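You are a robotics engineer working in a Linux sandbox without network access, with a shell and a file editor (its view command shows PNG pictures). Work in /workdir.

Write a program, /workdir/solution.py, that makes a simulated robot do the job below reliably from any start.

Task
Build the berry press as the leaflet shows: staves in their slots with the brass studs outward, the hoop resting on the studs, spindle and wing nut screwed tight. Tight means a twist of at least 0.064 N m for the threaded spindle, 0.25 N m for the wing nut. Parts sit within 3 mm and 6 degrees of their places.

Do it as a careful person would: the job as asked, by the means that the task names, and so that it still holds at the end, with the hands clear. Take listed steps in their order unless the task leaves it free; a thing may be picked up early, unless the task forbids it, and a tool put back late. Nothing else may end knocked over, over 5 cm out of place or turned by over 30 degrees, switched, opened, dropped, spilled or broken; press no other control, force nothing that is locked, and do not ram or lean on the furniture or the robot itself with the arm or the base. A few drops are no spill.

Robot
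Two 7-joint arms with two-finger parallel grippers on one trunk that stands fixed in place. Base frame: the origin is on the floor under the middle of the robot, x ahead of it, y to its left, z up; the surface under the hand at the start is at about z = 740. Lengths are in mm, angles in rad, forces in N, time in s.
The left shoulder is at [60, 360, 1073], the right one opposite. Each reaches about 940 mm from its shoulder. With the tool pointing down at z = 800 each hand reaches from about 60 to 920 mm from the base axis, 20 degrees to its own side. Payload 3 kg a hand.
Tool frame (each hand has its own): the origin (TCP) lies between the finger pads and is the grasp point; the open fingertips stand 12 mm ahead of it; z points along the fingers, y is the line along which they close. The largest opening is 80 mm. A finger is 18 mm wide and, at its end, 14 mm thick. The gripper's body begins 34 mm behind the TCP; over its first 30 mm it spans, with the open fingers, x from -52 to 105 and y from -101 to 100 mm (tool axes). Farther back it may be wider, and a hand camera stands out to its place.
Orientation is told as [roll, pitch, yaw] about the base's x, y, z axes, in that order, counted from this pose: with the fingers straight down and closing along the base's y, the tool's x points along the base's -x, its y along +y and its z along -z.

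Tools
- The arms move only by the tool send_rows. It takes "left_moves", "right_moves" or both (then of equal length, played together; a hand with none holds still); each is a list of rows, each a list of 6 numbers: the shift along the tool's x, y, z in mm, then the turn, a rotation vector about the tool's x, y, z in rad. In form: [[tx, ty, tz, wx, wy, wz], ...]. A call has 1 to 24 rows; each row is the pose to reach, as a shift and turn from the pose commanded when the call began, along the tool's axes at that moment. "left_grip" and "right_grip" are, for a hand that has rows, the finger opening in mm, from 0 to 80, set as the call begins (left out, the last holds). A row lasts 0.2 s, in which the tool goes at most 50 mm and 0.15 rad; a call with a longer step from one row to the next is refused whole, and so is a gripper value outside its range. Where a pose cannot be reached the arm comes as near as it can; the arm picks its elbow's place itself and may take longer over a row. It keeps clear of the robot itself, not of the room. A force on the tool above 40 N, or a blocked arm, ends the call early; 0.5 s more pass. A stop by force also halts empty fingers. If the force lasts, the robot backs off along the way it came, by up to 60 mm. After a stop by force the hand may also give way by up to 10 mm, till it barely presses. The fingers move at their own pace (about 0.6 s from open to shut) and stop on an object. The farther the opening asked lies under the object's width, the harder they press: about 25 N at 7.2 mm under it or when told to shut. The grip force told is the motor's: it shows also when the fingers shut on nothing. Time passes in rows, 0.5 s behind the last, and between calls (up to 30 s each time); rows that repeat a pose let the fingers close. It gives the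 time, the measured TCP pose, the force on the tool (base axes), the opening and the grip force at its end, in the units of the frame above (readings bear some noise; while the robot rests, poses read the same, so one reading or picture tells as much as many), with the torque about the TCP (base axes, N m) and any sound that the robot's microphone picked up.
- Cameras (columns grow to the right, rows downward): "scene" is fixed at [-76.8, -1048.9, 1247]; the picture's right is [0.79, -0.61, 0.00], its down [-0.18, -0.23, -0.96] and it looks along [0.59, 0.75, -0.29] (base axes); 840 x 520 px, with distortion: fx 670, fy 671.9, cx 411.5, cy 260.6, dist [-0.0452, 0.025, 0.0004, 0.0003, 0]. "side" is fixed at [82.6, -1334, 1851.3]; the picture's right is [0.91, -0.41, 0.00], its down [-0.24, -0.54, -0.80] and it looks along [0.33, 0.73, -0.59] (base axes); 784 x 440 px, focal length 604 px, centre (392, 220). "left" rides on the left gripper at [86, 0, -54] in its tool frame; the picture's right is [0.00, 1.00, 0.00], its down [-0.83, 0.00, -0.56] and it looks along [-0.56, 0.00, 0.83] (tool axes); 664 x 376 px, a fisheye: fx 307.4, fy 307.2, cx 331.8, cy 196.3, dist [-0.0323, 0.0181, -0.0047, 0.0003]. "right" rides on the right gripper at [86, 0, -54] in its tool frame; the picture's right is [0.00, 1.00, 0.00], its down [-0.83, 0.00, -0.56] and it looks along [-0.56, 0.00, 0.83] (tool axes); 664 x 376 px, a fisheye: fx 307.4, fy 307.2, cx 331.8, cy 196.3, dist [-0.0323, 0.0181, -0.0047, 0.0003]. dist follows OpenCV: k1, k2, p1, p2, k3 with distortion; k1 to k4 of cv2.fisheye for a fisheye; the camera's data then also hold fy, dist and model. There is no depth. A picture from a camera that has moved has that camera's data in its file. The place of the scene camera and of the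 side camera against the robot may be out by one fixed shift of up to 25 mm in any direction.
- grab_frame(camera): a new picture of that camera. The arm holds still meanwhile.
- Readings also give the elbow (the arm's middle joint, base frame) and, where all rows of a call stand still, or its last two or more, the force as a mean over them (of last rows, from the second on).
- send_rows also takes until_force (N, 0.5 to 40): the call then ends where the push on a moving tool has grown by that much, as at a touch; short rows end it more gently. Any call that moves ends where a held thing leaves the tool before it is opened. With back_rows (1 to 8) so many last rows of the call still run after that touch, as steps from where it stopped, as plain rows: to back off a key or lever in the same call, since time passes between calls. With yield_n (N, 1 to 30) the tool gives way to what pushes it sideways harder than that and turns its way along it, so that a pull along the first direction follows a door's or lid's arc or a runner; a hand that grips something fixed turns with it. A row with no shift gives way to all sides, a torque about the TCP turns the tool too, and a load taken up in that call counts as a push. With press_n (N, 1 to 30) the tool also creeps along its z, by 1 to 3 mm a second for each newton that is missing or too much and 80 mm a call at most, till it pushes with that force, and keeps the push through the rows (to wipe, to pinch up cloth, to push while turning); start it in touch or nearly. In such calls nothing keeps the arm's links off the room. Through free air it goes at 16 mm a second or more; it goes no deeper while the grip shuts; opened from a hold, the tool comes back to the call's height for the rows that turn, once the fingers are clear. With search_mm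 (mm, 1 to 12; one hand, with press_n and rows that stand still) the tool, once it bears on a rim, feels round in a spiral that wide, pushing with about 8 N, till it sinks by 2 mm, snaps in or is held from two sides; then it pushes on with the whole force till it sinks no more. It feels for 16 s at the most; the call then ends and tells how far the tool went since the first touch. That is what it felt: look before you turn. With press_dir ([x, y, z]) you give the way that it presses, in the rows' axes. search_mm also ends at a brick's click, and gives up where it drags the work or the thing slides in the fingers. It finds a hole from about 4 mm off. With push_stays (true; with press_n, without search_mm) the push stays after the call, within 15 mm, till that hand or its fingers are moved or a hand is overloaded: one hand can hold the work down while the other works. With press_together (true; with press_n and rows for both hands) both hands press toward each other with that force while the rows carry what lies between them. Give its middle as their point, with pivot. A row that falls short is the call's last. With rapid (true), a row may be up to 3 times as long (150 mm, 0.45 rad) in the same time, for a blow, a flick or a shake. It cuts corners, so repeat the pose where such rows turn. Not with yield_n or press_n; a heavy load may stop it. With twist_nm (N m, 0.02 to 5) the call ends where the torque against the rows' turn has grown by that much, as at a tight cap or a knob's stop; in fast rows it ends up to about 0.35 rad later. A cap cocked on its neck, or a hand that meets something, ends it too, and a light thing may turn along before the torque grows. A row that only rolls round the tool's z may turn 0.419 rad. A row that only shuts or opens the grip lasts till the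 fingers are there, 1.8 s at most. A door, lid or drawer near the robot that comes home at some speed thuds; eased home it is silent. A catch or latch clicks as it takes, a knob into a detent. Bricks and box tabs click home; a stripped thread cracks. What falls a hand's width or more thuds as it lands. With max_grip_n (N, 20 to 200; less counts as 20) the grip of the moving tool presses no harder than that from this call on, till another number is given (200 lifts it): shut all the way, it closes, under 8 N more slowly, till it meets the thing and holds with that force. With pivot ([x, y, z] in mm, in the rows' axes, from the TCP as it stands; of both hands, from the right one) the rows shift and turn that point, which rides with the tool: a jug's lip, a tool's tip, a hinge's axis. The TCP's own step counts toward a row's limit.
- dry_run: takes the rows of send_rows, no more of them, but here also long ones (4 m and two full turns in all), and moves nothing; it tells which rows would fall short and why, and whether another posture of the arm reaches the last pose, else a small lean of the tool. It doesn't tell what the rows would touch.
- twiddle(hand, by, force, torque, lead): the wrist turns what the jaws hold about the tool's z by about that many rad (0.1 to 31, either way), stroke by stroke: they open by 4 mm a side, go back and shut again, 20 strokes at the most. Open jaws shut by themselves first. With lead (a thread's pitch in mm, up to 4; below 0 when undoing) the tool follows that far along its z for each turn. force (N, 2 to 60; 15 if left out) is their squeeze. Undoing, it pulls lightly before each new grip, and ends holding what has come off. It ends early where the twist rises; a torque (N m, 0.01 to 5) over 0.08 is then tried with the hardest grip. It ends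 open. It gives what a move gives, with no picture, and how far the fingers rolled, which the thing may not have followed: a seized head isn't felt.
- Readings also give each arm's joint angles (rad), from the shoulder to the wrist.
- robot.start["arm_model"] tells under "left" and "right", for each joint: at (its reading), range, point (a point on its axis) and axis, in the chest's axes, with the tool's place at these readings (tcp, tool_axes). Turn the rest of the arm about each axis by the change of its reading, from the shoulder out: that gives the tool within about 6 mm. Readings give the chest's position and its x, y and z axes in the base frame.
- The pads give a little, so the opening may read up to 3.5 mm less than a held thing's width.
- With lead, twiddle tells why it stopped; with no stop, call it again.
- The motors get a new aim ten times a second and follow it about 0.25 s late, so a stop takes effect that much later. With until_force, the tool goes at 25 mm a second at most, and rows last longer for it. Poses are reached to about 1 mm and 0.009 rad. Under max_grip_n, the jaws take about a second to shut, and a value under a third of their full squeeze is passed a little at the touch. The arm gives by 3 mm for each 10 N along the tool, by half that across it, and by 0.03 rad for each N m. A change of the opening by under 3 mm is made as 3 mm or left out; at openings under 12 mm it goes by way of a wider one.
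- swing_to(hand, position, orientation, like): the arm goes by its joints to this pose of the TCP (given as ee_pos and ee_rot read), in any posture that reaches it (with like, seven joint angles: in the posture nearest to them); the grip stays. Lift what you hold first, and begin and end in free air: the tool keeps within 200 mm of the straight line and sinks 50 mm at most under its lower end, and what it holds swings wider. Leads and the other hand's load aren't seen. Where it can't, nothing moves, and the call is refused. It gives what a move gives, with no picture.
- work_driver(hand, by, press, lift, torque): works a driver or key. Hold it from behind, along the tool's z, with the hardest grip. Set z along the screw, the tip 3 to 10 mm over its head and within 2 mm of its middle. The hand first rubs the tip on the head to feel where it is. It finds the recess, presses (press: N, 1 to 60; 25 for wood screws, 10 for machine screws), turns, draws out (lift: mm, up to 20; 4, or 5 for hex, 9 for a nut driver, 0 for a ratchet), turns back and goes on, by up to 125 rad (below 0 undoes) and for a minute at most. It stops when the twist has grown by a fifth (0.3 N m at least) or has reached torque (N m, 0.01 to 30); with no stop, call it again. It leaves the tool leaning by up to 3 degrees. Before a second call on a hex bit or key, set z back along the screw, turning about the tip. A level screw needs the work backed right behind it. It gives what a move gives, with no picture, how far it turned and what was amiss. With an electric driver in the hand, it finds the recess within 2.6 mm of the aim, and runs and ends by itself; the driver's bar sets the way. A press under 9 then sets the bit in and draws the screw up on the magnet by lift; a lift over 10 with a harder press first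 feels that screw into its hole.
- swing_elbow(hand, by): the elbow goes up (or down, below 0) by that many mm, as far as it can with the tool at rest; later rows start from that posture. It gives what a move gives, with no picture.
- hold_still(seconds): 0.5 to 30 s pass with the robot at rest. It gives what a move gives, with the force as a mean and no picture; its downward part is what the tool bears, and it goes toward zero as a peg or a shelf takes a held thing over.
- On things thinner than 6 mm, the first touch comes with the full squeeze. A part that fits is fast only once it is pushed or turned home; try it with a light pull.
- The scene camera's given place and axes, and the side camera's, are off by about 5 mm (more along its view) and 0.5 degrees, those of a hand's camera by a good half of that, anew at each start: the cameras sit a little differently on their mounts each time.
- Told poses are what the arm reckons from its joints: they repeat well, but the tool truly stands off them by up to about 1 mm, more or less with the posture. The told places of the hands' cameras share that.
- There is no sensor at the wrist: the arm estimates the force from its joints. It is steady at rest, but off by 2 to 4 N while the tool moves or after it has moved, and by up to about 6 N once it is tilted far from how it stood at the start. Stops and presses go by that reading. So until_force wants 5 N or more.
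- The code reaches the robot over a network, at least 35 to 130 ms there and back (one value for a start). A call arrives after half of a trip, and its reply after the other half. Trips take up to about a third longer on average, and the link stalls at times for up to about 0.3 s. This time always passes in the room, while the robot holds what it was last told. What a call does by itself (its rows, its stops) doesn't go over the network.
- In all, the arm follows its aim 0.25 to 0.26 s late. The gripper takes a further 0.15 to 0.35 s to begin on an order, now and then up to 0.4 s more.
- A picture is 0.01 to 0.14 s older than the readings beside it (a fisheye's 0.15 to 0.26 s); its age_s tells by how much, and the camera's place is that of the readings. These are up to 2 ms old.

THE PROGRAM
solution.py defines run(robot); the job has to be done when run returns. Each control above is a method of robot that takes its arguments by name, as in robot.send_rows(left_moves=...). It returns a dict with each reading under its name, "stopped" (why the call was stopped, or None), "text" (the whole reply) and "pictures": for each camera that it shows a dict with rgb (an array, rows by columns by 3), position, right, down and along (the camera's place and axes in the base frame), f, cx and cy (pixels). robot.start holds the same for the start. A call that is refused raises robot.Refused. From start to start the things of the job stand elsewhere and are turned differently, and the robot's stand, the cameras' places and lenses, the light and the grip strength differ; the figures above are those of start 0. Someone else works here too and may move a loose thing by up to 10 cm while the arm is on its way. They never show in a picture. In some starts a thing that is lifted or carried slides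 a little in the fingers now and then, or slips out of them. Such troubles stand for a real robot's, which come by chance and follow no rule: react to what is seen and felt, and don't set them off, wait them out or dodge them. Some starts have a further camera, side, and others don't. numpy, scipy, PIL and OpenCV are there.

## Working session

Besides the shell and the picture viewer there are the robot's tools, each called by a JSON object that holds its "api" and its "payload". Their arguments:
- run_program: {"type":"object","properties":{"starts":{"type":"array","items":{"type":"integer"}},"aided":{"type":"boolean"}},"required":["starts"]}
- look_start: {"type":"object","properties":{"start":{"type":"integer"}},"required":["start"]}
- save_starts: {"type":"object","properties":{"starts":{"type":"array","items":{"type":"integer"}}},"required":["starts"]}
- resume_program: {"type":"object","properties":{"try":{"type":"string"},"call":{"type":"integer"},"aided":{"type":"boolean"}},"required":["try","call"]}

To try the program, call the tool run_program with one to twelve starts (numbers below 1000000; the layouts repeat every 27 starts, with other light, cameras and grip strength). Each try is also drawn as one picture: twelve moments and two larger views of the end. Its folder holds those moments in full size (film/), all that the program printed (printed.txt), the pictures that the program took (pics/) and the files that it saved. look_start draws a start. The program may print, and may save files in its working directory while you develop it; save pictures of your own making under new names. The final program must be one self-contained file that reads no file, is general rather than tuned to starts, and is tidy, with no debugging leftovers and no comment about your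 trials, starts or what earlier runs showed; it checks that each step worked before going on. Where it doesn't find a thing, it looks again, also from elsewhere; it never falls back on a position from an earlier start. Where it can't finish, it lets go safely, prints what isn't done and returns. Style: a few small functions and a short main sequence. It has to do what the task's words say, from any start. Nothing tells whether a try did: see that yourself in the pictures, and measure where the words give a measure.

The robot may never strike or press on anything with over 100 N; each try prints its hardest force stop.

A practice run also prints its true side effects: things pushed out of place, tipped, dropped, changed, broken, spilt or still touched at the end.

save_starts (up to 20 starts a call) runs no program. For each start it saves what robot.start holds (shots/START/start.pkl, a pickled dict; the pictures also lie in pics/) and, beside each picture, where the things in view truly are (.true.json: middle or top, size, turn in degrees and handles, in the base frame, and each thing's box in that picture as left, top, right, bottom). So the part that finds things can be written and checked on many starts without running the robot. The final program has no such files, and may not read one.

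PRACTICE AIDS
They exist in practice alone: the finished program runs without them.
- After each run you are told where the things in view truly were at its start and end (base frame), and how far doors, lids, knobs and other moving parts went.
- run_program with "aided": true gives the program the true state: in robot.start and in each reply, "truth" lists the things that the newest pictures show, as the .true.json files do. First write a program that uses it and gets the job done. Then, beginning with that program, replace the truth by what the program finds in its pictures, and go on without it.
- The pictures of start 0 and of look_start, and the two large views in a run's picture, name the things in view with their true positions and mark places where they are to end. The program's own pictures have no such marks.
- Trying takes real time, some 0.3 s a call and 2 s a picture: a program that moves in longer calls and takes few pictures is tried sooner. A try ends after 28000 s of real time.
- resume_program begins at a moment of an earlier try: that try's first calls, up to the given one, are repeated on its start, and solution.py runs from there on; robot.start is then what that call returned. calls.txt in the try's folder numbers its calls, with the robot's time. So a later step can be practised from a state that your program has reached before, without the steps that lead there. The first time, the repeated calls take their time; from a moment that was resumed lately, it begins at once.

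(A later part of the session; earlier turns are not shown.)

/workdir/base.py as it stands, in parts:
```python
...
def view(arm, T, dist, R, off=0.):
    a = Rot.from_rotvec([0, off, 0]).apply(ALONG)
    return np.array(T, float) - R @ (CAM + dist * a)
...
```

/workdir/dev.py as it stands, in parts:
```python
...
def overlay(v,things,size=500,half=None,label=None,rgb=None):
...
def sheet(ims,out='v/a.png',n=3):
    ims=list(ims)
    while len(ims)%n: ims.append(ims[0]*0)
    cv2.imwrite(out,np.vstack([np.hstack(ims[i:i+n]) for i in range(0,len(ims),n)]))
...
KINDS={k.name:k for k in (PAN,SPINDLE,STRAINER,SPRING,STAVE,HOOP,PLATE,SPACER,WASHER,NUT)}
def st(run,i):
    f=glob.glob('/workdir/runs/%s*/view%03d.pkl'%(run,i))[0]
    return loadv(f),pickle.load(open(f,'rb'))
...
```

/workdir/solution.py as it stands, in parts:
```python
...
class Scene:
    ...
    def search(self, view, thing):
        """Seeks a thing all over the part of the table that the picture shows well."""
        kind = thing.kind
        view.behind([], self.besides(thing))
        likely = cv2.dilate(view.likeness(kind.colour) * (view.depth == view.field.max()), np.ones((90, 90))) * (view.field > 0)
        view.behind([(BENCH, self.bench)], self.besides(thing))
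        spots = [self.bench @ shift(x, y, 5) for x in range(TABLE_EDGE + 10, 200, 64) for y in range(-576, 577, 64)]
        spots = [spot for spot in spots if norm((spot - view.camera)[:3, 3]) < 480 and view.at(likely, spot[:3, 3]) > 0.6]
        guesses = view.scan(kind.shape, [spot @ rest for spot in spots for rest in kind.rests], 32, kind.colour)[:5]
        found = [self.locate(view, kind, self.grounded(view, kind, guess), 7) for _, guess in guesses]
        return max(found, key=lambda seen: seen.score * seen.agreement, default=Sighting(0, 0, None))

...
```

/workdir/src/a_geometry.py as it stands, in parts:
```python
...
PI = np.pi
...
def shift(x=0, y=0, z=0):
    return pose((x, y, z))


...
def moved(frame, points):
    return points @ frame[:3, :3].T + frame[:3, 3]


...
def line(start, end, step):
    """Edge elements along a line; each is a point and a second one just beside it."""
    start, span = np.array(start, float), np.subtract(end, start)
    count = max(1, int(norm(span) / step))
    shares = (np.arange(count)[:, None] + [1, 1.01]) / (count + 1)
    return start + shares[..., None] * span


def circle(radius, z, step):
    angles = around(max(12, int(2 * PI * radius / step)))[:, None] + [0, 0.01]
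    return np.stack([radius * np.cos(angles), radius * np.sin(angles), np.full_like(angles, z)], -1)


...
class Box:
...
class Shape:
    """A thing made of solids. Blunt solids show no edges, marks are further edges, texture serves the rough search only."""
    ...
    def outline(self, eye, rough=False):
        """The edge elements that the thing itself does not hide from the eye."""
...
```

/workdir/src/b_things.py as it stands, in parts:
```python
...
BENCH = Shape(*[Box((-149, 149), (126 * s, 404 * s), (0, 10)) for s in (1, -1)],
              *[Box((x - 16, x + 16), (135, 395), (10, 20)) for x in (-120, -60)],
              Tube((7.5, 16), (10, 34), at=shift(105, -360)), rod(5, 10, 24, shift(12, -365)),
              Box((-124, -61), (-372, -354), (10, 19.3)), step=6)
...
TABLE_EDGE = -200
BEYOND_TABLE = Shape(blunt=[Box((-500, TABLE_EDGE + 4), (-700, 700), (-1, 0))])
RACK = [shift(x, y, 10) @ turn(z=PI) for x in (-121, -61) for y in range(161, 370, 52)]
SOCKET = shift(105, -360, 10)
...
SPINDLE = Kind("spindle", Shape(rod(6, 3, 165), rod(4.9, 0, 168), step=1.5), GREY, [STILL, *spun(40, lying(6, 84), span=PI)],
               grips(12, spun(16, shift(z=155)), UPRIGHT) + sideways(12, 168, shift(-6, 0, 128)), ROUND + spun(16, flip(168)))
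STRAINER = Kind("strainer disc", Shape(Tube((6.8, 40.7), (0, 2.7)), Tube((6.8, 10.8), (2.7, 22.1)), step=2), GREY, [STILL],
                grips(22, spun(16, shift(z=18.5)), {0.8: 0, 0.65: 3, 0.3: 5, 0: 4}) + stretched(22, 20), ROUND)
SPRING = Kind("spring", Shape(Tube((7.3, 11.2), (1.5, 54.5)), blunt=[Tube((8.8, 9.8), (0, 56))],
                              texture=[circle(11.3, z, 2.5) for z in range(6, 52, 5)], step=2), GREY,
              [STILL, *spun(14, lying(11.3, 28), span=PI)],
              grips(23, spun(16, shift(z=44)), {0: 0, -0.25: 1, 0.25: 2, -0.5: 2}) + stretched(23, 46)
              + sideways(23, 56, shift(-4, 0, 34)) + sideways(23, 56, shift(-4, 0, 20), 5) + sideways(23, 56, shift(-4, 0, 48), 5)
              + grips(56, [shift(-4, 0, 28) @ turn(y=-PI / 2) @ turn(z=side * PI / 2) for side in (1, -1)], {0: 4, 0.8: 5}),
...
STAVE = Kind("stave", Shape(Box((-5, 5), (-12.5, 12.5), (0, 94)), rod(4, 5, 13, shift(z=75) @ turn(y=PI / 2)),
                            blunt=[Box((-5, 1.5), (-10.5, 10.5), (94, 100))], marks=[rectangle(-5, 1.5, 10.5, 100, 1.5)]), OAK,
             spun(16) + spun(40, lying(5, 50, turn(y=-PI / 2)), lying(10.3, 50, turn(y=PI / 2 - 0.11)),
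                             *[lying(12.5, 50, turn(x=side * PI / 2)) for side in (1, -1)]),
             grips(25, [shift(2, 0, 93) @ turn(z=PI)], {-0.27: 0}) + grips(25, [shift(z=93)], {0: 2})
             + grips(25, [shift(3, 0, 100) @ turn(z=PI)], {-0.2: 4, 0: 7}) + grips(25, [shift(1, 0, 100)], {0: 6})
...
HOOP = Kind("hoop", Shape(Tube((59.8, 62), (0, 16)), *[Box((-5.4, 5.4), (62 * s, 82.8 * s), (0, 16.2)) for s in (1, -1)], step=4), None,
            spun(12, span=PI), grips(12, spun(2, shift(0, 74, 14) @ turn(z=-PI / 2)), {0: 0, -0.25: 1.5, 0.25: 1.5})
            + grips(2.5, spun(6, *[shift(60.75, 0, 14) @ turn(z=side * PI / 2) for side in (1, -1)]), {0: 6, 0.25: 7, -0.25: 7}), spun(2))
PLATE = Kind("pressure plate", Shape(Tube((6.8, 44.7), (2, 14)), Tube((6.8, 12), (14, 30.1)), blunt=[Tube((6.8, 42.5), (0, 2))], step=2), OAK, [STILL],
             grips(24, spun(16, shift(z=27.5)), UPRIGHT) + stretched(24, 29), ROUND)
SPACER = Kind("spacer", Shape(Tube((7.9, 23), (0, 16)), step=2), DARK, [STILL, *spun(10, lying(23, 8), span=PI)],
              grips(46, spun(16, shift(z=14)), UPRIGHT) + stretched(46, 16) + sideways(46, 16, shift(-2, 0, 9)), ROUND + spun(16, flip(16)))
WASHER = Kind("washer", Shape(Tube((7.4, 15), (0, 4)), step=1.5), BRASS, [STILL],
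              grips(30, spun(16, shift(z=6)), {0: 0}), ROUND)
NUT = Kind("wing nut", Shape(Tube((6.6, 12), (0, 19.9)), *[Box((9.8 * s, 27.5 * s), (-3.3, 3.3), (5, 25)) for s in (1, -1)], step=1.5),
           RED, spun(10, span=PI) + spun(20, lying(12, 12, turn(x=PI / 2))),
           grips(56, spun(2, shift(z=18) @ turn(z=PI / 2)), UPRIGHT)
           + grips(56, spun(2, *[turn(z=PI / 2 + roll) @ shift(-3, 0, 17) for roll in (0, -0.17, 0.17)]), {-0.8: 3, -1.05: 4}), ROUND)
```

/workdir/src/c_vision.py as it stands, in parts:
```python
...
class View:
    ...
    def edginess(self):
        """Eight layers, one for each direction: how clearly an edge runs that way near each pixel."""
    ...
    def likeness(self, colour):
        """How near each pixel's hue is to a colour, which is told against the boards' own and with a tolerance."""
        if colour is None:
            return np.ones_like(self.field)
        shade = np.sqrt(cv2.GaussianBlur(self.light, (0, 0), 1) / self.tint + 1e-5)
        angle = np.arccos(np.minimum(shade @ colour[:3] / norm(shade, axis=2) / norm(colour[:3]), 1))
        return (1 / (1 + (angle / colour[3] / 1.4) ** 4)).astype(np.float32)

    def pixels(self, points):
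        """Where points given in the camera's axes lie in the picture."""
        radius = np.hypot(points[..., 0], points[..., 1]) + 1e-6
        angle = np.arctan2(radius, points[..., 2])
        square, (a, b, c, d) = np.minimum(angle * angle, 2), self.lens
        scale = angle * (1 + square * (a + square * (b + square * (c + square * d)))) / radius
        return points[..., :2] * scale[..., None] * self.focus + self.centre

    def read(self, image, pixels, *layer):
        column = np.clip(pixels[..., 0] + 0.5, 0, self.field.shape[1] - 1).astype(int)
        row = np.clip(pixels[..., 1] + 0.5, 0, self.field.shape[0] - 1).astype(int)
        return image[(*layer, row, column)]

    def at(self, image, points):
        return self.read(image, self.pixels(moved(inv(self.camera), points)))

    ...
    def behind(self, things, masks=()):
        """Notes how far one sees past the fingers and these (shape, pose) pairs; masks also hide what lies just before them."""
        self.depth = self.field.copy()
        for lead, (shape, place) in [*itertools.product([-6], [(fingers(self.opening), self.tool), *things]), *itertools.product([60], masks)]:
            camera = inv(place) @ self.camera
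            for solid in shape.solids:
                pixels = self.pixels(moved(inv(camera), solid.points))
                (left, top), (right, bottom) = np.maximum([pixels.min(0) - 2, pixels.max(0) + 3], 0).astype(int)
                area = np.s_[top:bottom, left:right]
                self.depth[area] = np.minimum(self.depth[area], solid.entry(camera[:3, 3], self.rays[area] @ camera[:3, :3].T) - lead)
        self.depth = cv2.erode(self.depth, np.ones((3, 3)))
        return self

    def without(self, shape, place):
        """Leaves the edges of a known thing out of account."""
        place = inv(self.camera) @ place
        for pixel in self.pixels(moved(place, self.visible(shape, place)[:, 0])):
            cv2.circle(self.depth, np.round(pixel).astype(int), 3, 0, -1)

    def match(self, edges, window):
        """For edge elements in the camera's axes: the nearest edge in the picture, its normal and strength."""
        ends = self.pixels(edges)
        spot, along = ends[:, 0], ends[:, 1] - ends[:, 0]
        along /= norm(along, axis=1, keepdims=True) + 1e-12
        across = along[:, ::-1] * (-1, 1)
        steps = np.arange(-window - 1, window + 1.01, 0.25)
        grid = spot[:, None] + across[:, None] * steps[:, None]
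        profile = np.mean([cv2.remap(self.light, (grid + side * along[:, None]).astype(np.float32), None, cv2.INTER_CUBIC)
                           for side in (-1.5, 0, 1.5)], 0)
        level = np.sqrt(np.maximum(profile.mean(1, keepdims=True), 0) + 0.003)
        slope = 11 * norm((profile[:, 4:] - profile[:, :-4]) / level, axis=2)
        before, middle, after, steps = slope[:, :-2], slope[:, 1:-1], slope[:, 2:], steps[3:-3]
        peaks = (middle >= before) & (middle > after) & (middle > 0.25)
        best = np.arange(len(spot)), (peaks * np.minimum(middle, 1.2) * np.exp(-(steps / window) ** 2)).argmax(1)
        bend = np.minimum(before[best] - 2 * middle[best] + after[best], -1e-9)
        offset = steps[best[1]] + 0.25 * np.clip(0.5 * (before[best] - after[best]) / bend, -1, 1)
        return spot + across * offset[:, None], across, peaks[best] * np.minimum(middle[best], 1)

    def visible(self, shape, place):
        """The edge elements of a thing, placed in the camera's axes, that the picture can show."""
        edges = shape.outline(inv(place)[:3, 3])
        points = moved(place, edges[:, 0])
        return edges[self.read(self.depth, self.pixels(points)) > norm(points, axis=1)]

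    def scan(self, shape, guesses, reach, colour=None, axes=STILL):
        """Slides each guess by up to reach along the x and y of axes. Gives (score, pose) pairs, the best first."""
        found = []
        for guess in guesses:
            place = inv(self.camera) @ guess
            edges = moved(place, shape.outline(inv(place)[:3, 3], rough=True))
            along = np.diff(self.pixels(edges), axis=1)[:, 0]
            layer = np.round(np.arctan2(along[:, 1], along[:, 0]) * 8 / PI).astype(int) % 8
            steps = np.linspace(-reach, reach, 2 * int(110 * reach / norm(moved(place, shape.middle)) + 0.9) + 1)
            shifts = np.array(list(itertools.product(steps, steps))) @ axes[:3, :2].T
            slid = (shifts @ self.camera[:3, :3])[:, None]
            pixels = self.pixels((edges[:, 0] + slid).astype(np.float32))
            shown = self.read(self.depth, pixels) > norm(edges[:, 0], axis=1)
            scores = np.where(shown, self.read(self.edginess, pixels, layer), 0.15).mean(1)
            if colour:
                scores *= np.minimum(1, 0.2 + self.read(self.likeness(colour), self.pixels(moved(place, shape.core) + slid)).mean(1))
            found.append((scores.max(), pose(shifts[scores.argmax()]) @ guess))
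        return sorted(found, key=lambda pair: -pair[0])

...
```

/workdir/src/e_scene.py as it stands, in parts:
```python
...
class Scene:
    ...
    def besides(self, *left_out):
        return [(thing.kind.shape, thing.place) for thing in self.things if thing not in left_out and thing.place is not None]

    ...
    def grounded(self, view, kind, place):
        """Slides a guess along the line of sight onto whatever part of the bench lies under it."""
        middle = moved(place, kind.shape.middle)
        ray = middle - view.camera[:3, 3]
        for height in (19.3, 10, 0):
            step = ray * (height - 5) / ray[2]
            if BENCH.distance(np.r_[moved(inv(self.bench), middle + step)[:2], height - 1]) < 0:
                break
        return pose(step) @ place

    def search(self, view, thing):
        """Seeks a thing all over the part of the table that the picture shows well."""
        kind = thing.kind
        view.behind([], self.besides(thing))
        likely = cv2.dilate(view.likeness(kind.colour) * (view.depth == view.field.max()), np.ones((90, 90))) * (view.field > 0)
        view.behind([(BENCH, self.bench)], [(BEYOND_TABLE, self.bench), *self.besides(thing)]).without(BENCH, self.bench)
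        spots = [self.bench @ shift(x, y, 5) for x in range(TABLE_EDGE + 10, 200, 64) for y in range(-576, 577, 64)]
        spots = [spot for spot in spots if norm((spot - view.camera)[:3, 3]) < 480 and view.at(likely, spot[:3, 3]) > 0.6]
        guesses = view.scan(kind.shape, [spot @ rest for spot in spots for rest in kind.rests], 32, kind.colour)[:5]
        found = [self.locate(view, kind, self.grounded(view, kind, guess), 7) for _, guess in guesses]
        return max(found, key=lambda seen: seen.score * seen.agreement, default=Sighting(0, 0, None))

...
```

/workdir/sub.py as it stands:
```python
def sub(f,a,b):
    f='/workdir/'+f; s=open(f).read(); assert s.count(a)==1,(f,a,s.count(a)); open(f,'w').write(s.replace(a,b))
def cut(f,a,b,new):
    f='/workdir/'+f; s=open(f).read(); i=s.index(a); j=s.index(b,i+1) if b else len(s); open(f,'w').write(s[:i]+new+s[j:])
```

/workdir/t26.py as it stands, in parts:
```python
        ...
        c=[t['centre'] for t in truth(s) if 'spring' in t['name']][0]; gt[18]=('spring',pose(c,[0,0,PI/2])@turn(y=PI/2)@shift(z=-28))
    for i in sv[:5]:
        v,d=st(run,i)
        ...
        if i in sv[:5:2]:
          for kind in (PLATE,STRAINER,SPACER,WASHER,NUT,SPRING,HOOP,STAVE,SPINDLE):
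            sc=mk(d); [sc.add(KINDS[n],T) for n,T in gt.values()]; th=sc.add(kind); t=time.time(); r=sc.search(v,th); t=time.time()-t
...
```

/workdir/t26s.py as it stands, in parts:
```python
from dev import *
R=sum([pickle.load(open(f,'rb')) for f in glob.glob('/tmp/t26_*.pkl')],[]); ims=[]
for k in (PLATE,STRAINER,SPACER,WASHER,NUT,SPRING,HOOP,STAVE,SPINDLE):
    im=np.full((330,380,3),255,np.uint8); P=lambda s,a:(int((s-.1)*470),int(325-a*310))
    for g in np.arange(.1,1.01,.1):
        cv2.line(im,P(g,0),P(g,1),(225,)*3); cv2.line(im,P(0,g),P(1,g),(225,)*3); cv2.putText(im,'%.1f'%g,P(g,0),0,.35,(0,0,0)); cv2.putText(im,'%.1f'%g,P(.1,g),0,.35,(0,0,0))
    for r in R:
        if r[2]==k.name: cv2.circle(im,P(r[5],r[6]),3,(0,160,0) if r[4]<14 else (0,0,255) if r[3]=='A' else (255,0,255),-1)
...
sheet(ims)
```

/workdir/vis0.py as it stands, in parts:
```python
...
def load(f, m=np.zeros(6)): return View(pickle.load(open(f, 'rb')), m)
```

View /workdir/v/a.png

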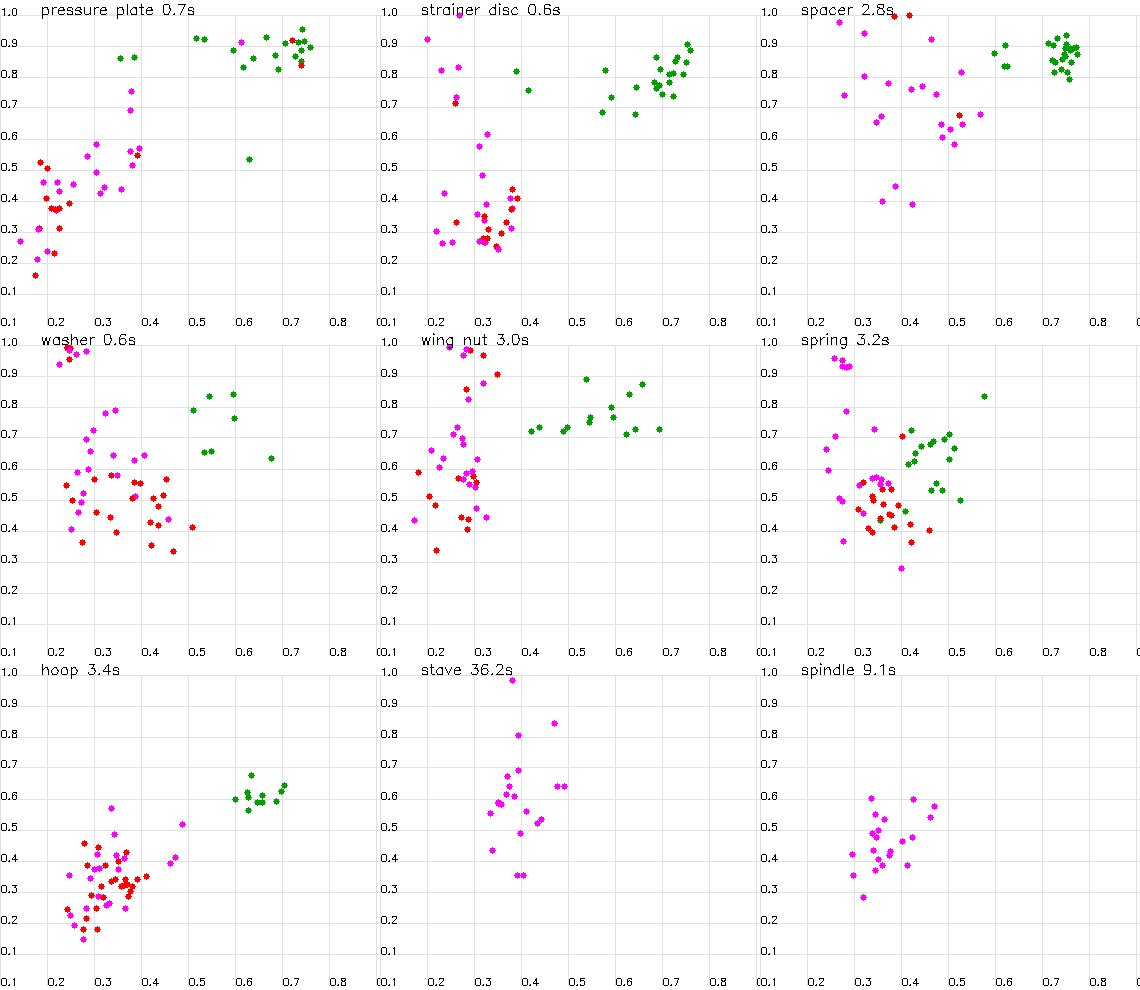

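```bash
cd /workdir && kill -- -$(cat /tmp/bash_jobs.1000/415085594fcc/pid); cat > t26v.py <<'E'
from dev import *
R=sum([pickle.load(open(f,'rb')) for f in glob.glob('/tmp/t26_*.pkl')],[]); ims=[]
for name in sys.argv[1:]:
    F=sorted([r for r in R if name in r[2] and r[4]>14],key=lambda r:-r[5]*min(r[6],.7))[:8]
    for r in F:
        v,d=st(r[0],r[1]); v.behind([]); ims.append(overlay(v,[(KINDS[r[2]].shape,r[7])],size=200,label=f'{r[0][9:]}:{r[1]}{r[3]} {r[5]:.2f} {r[6]:.2f} {r[9]:.0f}'))
sheet(ims,n=8)
E
python3 t26v.py spacer stave spindle spring hoop
```

```text
(no output)
```

View /workdir/v/a.png

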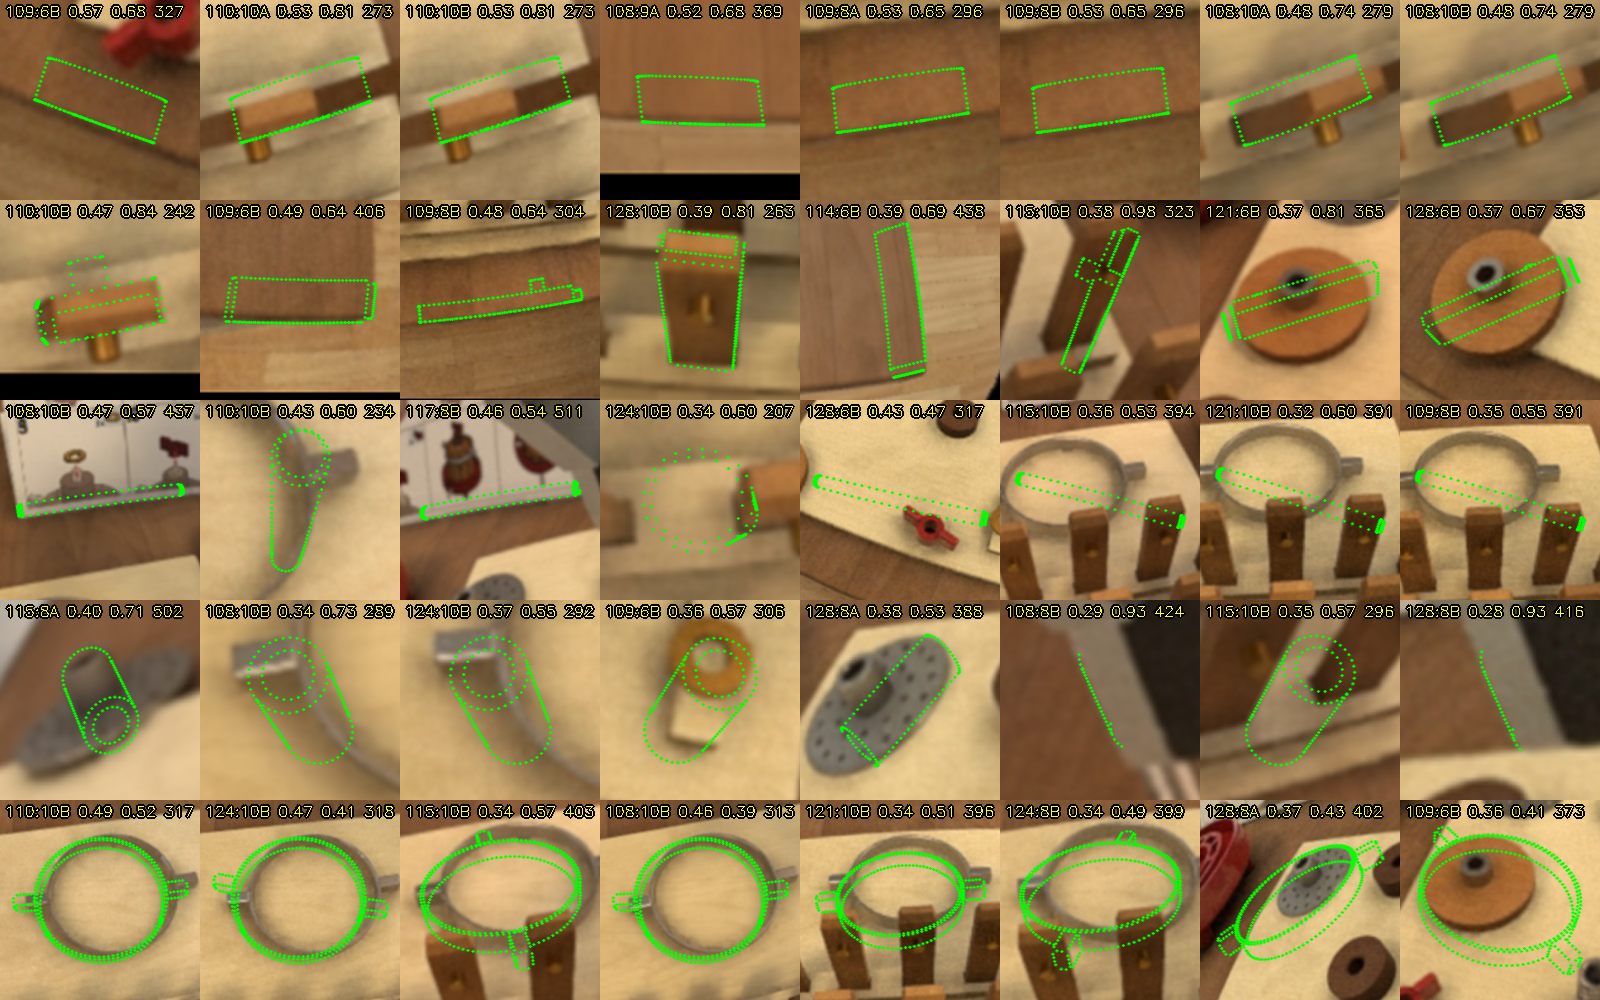

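```bash
cd /workdir && python3 - <<'E'
from dev import *
for run in ('034_start109','034_start108','034_start132','034_start128','034_start114'):
  for i in (6,8,9):
    v,d=st(run,i); B=d['bench']; xs=np.arange(-215,-180,.5); ys=np.arange(-450,450,5.)
    P=np.stack(np.broadcast_arrays(xs[:,None],ys[None],0.),-1); W=moved(B,P); ok=(v.at(v.field,W)>0).all(0)&(norm(W[0]-v.camera[:3,3],axis=1)<420)
    if ok.sum()<5: continue
    prof=v.at(v.light,W)[:,ok].mean((1,2)); g=np.abs(np.diff(np.sqrt(prof))); print(run,i,xs[np.argsort(-g)[:4]], 'cam',moved(inv(B),v.camera[:3,3]).round(),end=' | ')
    # right end of table
    ys=np.arange(-700,-430,1.); xs=np.arange(-180,100,5.); P=np.stack(np.broadcast_arrays(xs[None],ys[:,None],0.),-1); W=moved(B,P)
    if i==6: prof=v.at(v.light,W).mean((1,2)); print('right end',ys[np.abs(np.diff(np.sqrt(prof))).argmax()],B[:2,3].round(),end='')
    print()
E
```

```text
034_start109 6 [-187.5 -188.  -188.5 -189.5] cam [-236. -300.  315.] | right end -629.0 [731.  49.]
034_start109 8 [-193.  -193.5 -192.5 -198. ] cam [-227.  276.  309.] | 
034_start109 9 [-188.  -187.5 -189.  -188.5] cam [-42.  40. 157.] | 
034_start108 6 [-205.5 -204.5 -205.  -206. ] cam [-236. -272.  307.] | right end -623.0 [738. -54.]
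034_start108 9 [-198.5 -199.  -198.  -192.5] cam [-220.  299.  308.] | 
034_start132 6 [-205.  -206.  -204.5 -208.5] cam [-243. -262.  314.] | right end -630.0 [ 762. -155.]
034_start132 8 [-210. -215. -212. -209.] cam [-272. -146.  230.] | 
034_start132 9 [-182.  -183.  -195.5 -203. ] cam [-220.  309.  311.] | 
034_start128 6 [-206.  -204.5 -205.  -205.5] cam [-228. -315.  307.] | right end -621.0 [741. 143.]
034_start128 9 [-205.5 -206.  -205.  -206.5] cam [-240.  -48.  224.] | 
034_start114 6 [-204.5 -205.5 -205.  -203.5] cam [-239. -290.  310.] | right end -623.0 [754. -10.]
034_start114 8 [-209.  -214.5 -213.5 -209.5] cam [-353. -365.  226.] | 
034_start114 9 [-214.5 -215.  -212.5 -211.5] cam [-230.  282.  310.] | 
```

```bash
cd /workdir && python3 - <<'E'
from sub import *
sub('src/b_things.py','BEYOND_TABLE = Shape(blunt=[Box((-500, TABLE_EDGE + 4), (-700, 700), (-1, 0))])\n','TABLE_RIM = Shape(marks=[line((TABLE_EDGE + x, -620, 0), (TABLE_EDGE + x, 620, 0), 5) for x in range(-12, 15, 5)])\n')
cut('src/c_vision.py','    def without(self, shape, place):','    def match(self, edges, window):','''    def directions(self, edges):
        """For edge elements in the camera's axes: which layer of the edginess they belong to."""
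        along = np.diff(self.pixels(edges), axis=1)[:, 0]
        return np.round(np.arctan2(along[:, 1], along[:, 0]) * 8 / PI).astype(int) % 8

    def discount(self, shape, place):
        """Takes the edges of a known thing out of the edginess."""
        place = inv(self.camera) @ place
        edges = moved(place, self.visible(shape, place))
        for pixel, layer, beside in zip(*[part.repeat(3, 0) for part in (self.pixels(edges[:, 0]), self.directions(edges))], itertools.cycle((-1, 0, 1))):
            cv2.circle(self.edginess[(layer + beside) % 8], np.round(pixel).astype(int), 4, 0, -1)

''')
sub('src/c_vision.py','''            along = np.diff(self.pixels(edges), axis=1)[:, 0]
            layer = np.round(np.arctan2(along[:, 1], along[:, 0]) * 8 / PI).astype(int) % 8
            steps''','''            steps''')
sub('src/c_vision.py','self.read(self.edginess, pixels, layer), 0.15)','self.read(self.edginess, pixels, self.directions(edges)), 0.15)')
sub('src/c_vision.py','self.depth = cv2.erode(self.depth, np.ones((3, 3)))','self.depth = cv2.erode(self.depth, np.ones((3, 3)), iterations=3 if masks else 1)')
sub('src/e_scene.py','''        view.behind([(BENCH, self.bench)], [(BEYOND_TABLE, self.bench), *self.besides(thing)]).without(BENCH, self.bench)
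''','''        view.behind([(BENCH, self.bench)], self.besides(thing))
        for shape in BENCH, TABLE_RIM:
            view.discount(shape, self.bench)
''')
sub('src/e_scene.py','range(-576, 577, 64)','range(-512, 513, 64)')
sub('t26.py',"for kind in (PLATE,STRAINER,SPACER,WASHER,NUT,SPRING,HOOP,STAVE,SPINDLE):","for kind in (PLATE,STRAINER,SPACER,WASHER,NUT,SPRING,HOOP)+(STAVE,SPINDLE)*(i==sv[0]):")
sub('t26.py',"for i in sv[:5]:","for i in sv[:4]:")
E
rm /tmp/t26_*; export OMP_NUM_THREADS=1 OPENBLAS_NUM_THREADS=1; (timeout 560 python3 t26.py 0 &  timeout 560 python3 t26.py 1; wait); python3 t26s.py
```

```text
(no output)
```

View /workdir/v/a.png

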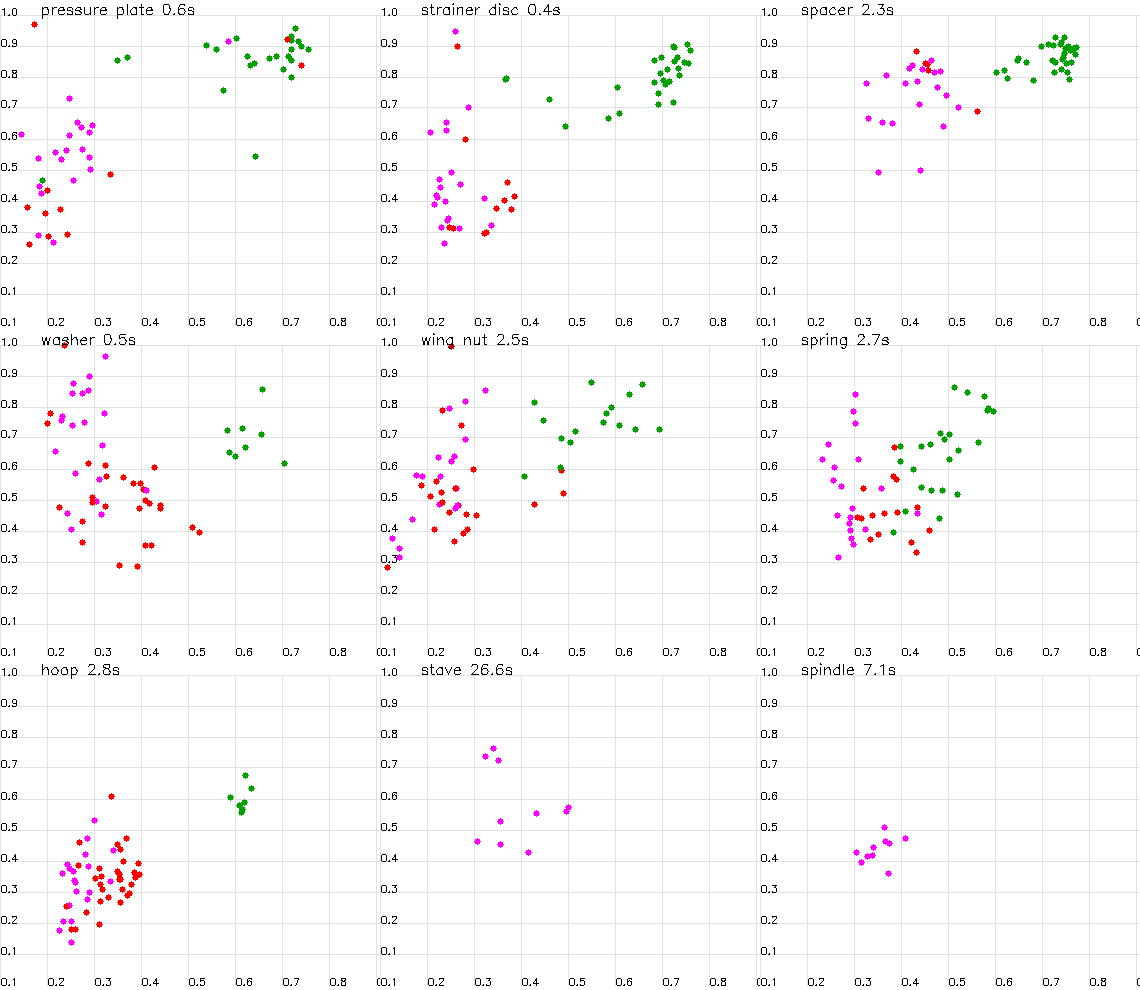

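```bash
cd /workdir && python3 t26v.py spacer stave nut washer; python3 - <<'E'
from dev import *
R=sum([pickle.load(open(f,'rb')) for f in glob.glob('/tmp/t26_*.pkl')],[])
print([(r[0][9:],r[1],round(r[4]),round(r[5],2)) for r in R if r[2]=='washer' and r[3]=='A'])
E
```

```text
[('108', 6, 227, np.float64(0.41)), ('108', 7, 133, np.float64(0.33)), ('108', 8, 191, np.float64(0.29)), ('108', 9, 629, np.float64(0.21)), ('110', 6, 125, np.float64(0.32)), ('110', 7, 117, np.float64(0.32)), ('110', 8, 1, np.float64(0.62)), ('110', 9, 708, np.float64(0.24)), ('115', 6, 215, np.float64(0.51)), ('115', 7, 105, np.float64(0.3)), ('115', 8, 242, np.float64(0.36)), ('115', 9, 228, np.float64(0.4)), ('121', 6, 1, np.float64(0.59)), ('121', 7, 203, np.float64(0.42)), ('121', 8, 213, np.float64(0.41)), ('121', 9, 192, np.float64(0.53)), ('127', 6, 138, np.float64(0.39)), ('127', 7, 197, np.float64(0.35)), ('127', 8, 200, np.float64(0.38)), ('127', 9, 718, np.float64(0.23)), ('109', 6, 210, np.float64(0.41)), ('109', 7, 203, np.float64(0.42)), ('109', 8, 304, np.float64(0.25)), ('114', 6, 1, np.float64(0.66)), ('114', 7, 202, np.float64(0.44)), ('114', 8, 197, np.float64(0.44)), ('114', 9, 382, np.float64(0.28)), ('117', 6, 2, np.float64(0.6)), ('117', 7, 134, np.float64(0.28)), ('117', 8, 1, np.float64(0.7)), ('117', 9, 499, np.float64(0.2)), ('124', 6, 0, np.float64(0.62)), ('124', 7, 199, np.float64(0.4)), ('124', 8, 379, np.float64(0.24)), ('124', 9, 282, np.float64(0.4)), ('128', 6, 1, np.float64(0.66)), ('128', 7, 133, np.float64(0.3)), ('128', 8, 2, np.float64(0.58)), ('128', 9, 202, np.float64(0.43))]
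```

View /workdir/v/a.png

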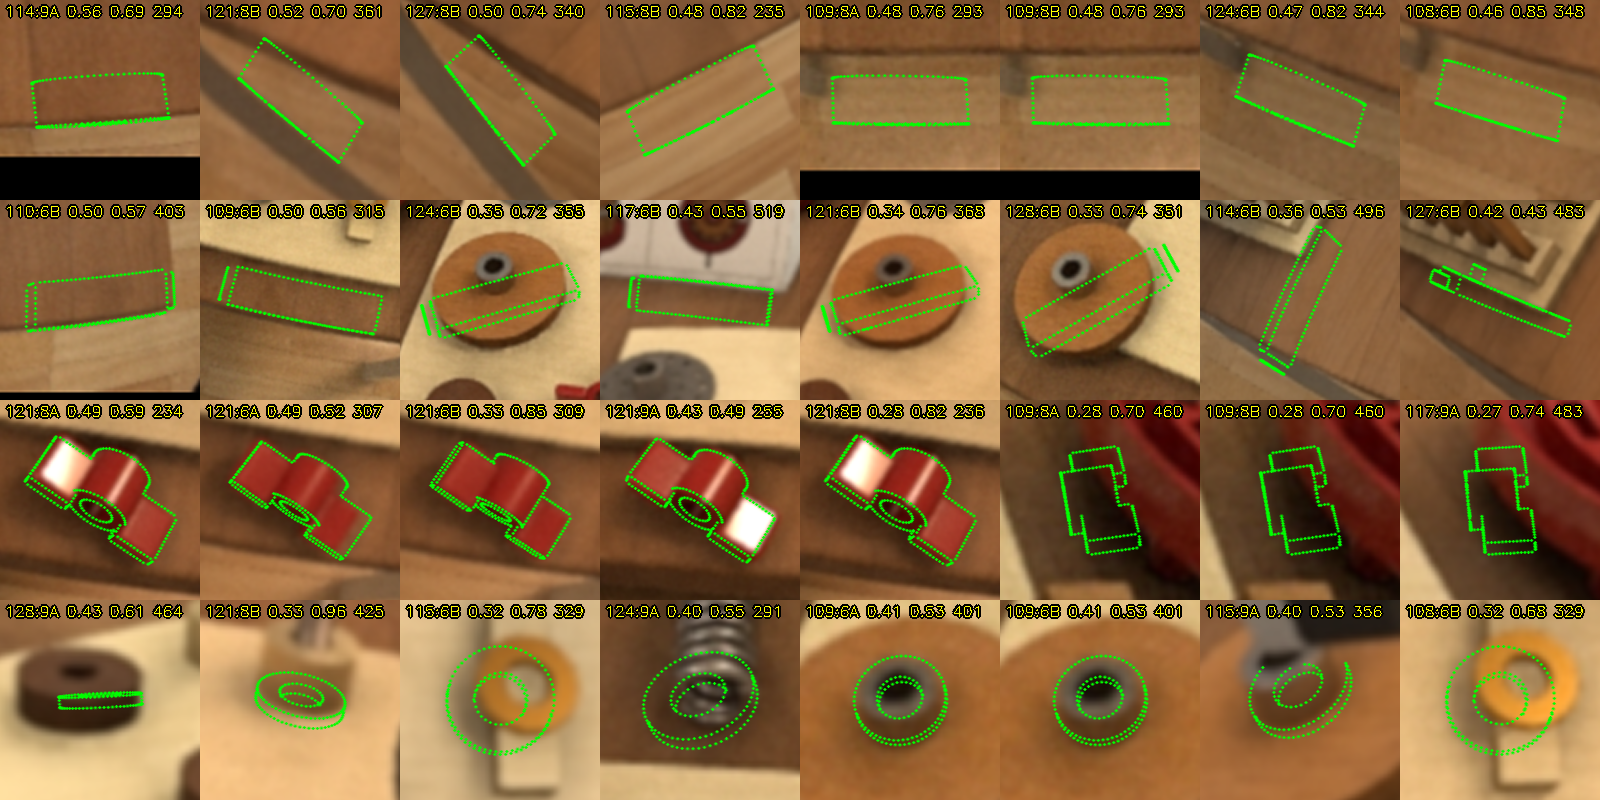

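```bash
cd /workdir && python3 - <<'E'
from sub import *
sub('src/b_things.py','TABLE_RIM = Shape(marks=[line((TABLE_EDGE + x, -620, 0), (TABLE_EDGE + x, 620, 0), 5) for x in range(-12, 15, 5)])\n',
 'OFF_TABLE = Shape(blunt=[Box((-500, TABLE_EDGE - 8), (-700, 700), (-1, 0))],\n                  marks=[line((TABLE_EDGE + x, -620, 0), (TABLE_EDGE + x, 620, 0), 5) for x in range(-6, 15, 5)])\n')
cut('src/c_vision.py','    def visible(self, shape, place):','    def scan(','''    def outline(self, shape, place, rough=False):
        """The edge elements of a thing placed in the camera's axes, thinned out where they crowd in the picture."""
        edges = shape.outline(inv(place)[:3, 3], rough)
        cells = self.pixels(moved(place, edges[:, 0])) // 1.5 @ (1, 4096)
        return edges[np.unique(cells, return_index=True)[1]]

    def visible(self, shape, place):
        edges = self.outline(shape, place)
        points = moved(place, edges[:, 0])
        return edges[self.read(self.depth, self.pixels(points)) > norm(points, axis=1)]

''')
sub('src/c_vision.py','edges = moved(place, shape.outline(inv(place)[:3, 3], rough=True))','edges = moved(place, self.outline(shape, place, rough=True))')
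sub('src/c_vision.py','''        edges = moved(place, self.visible(shape, place))
        for pixel, layer, beside in zip(*[part.repeat(3, 0) for part in (self.pixels(edges[:, 0]), self.directions(edges))], itertools.cycle((-1, 0, 1))):
            cv2.circle(self.edginess[(layer + beside) % 8], np.round(pixel).astype(int), 4, 0, -1)
''','''        edges = moved(place, self.visible(shape, place))
        for pixel, layer in zip(self.pixels(edges[:, 0]).round().astype(int), self.directions(edges)):
            for beside in (-1, 0, 1):
                cv2.circle(self.edginess[(layer + beside) % 8], pixel, 4, 0, -1)
''')
cut('src/e_scene.py','        view.behind([], self.besides(thing))\n','        spots = [self.bench @ shift(x, y, 5)','''        view.behind([], [(OFF_TABLE, self.bench), *self.besides(thing)])
        for shape in BENCH, OFF_TABLE:
            view.discount(shape, self.bench)
        likely = cv2.dilate(view.likeness(kind.colour) * (view.depth == view.field.max()), np.ones((90, 90))) * (view.field > 0)
''')
sub('src/e_scene.py','self.bench @ shift(x, y, 5) for','self.bench @ shift(x, y, 10) for')
sub('src/e_scene.py','(height - 5) / ray[2]','(height - 10) / ray[2]')
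E
rm /tmp/t26_*; export OMP_NUM_THREADS=1 OPENBLAS_NUM_THREADS=1; (timeout 570 python3 t26.py 0 &  timeout 570 python3 t26.py 1; wait); python3 t26s.py
```

```text
(no output)
```

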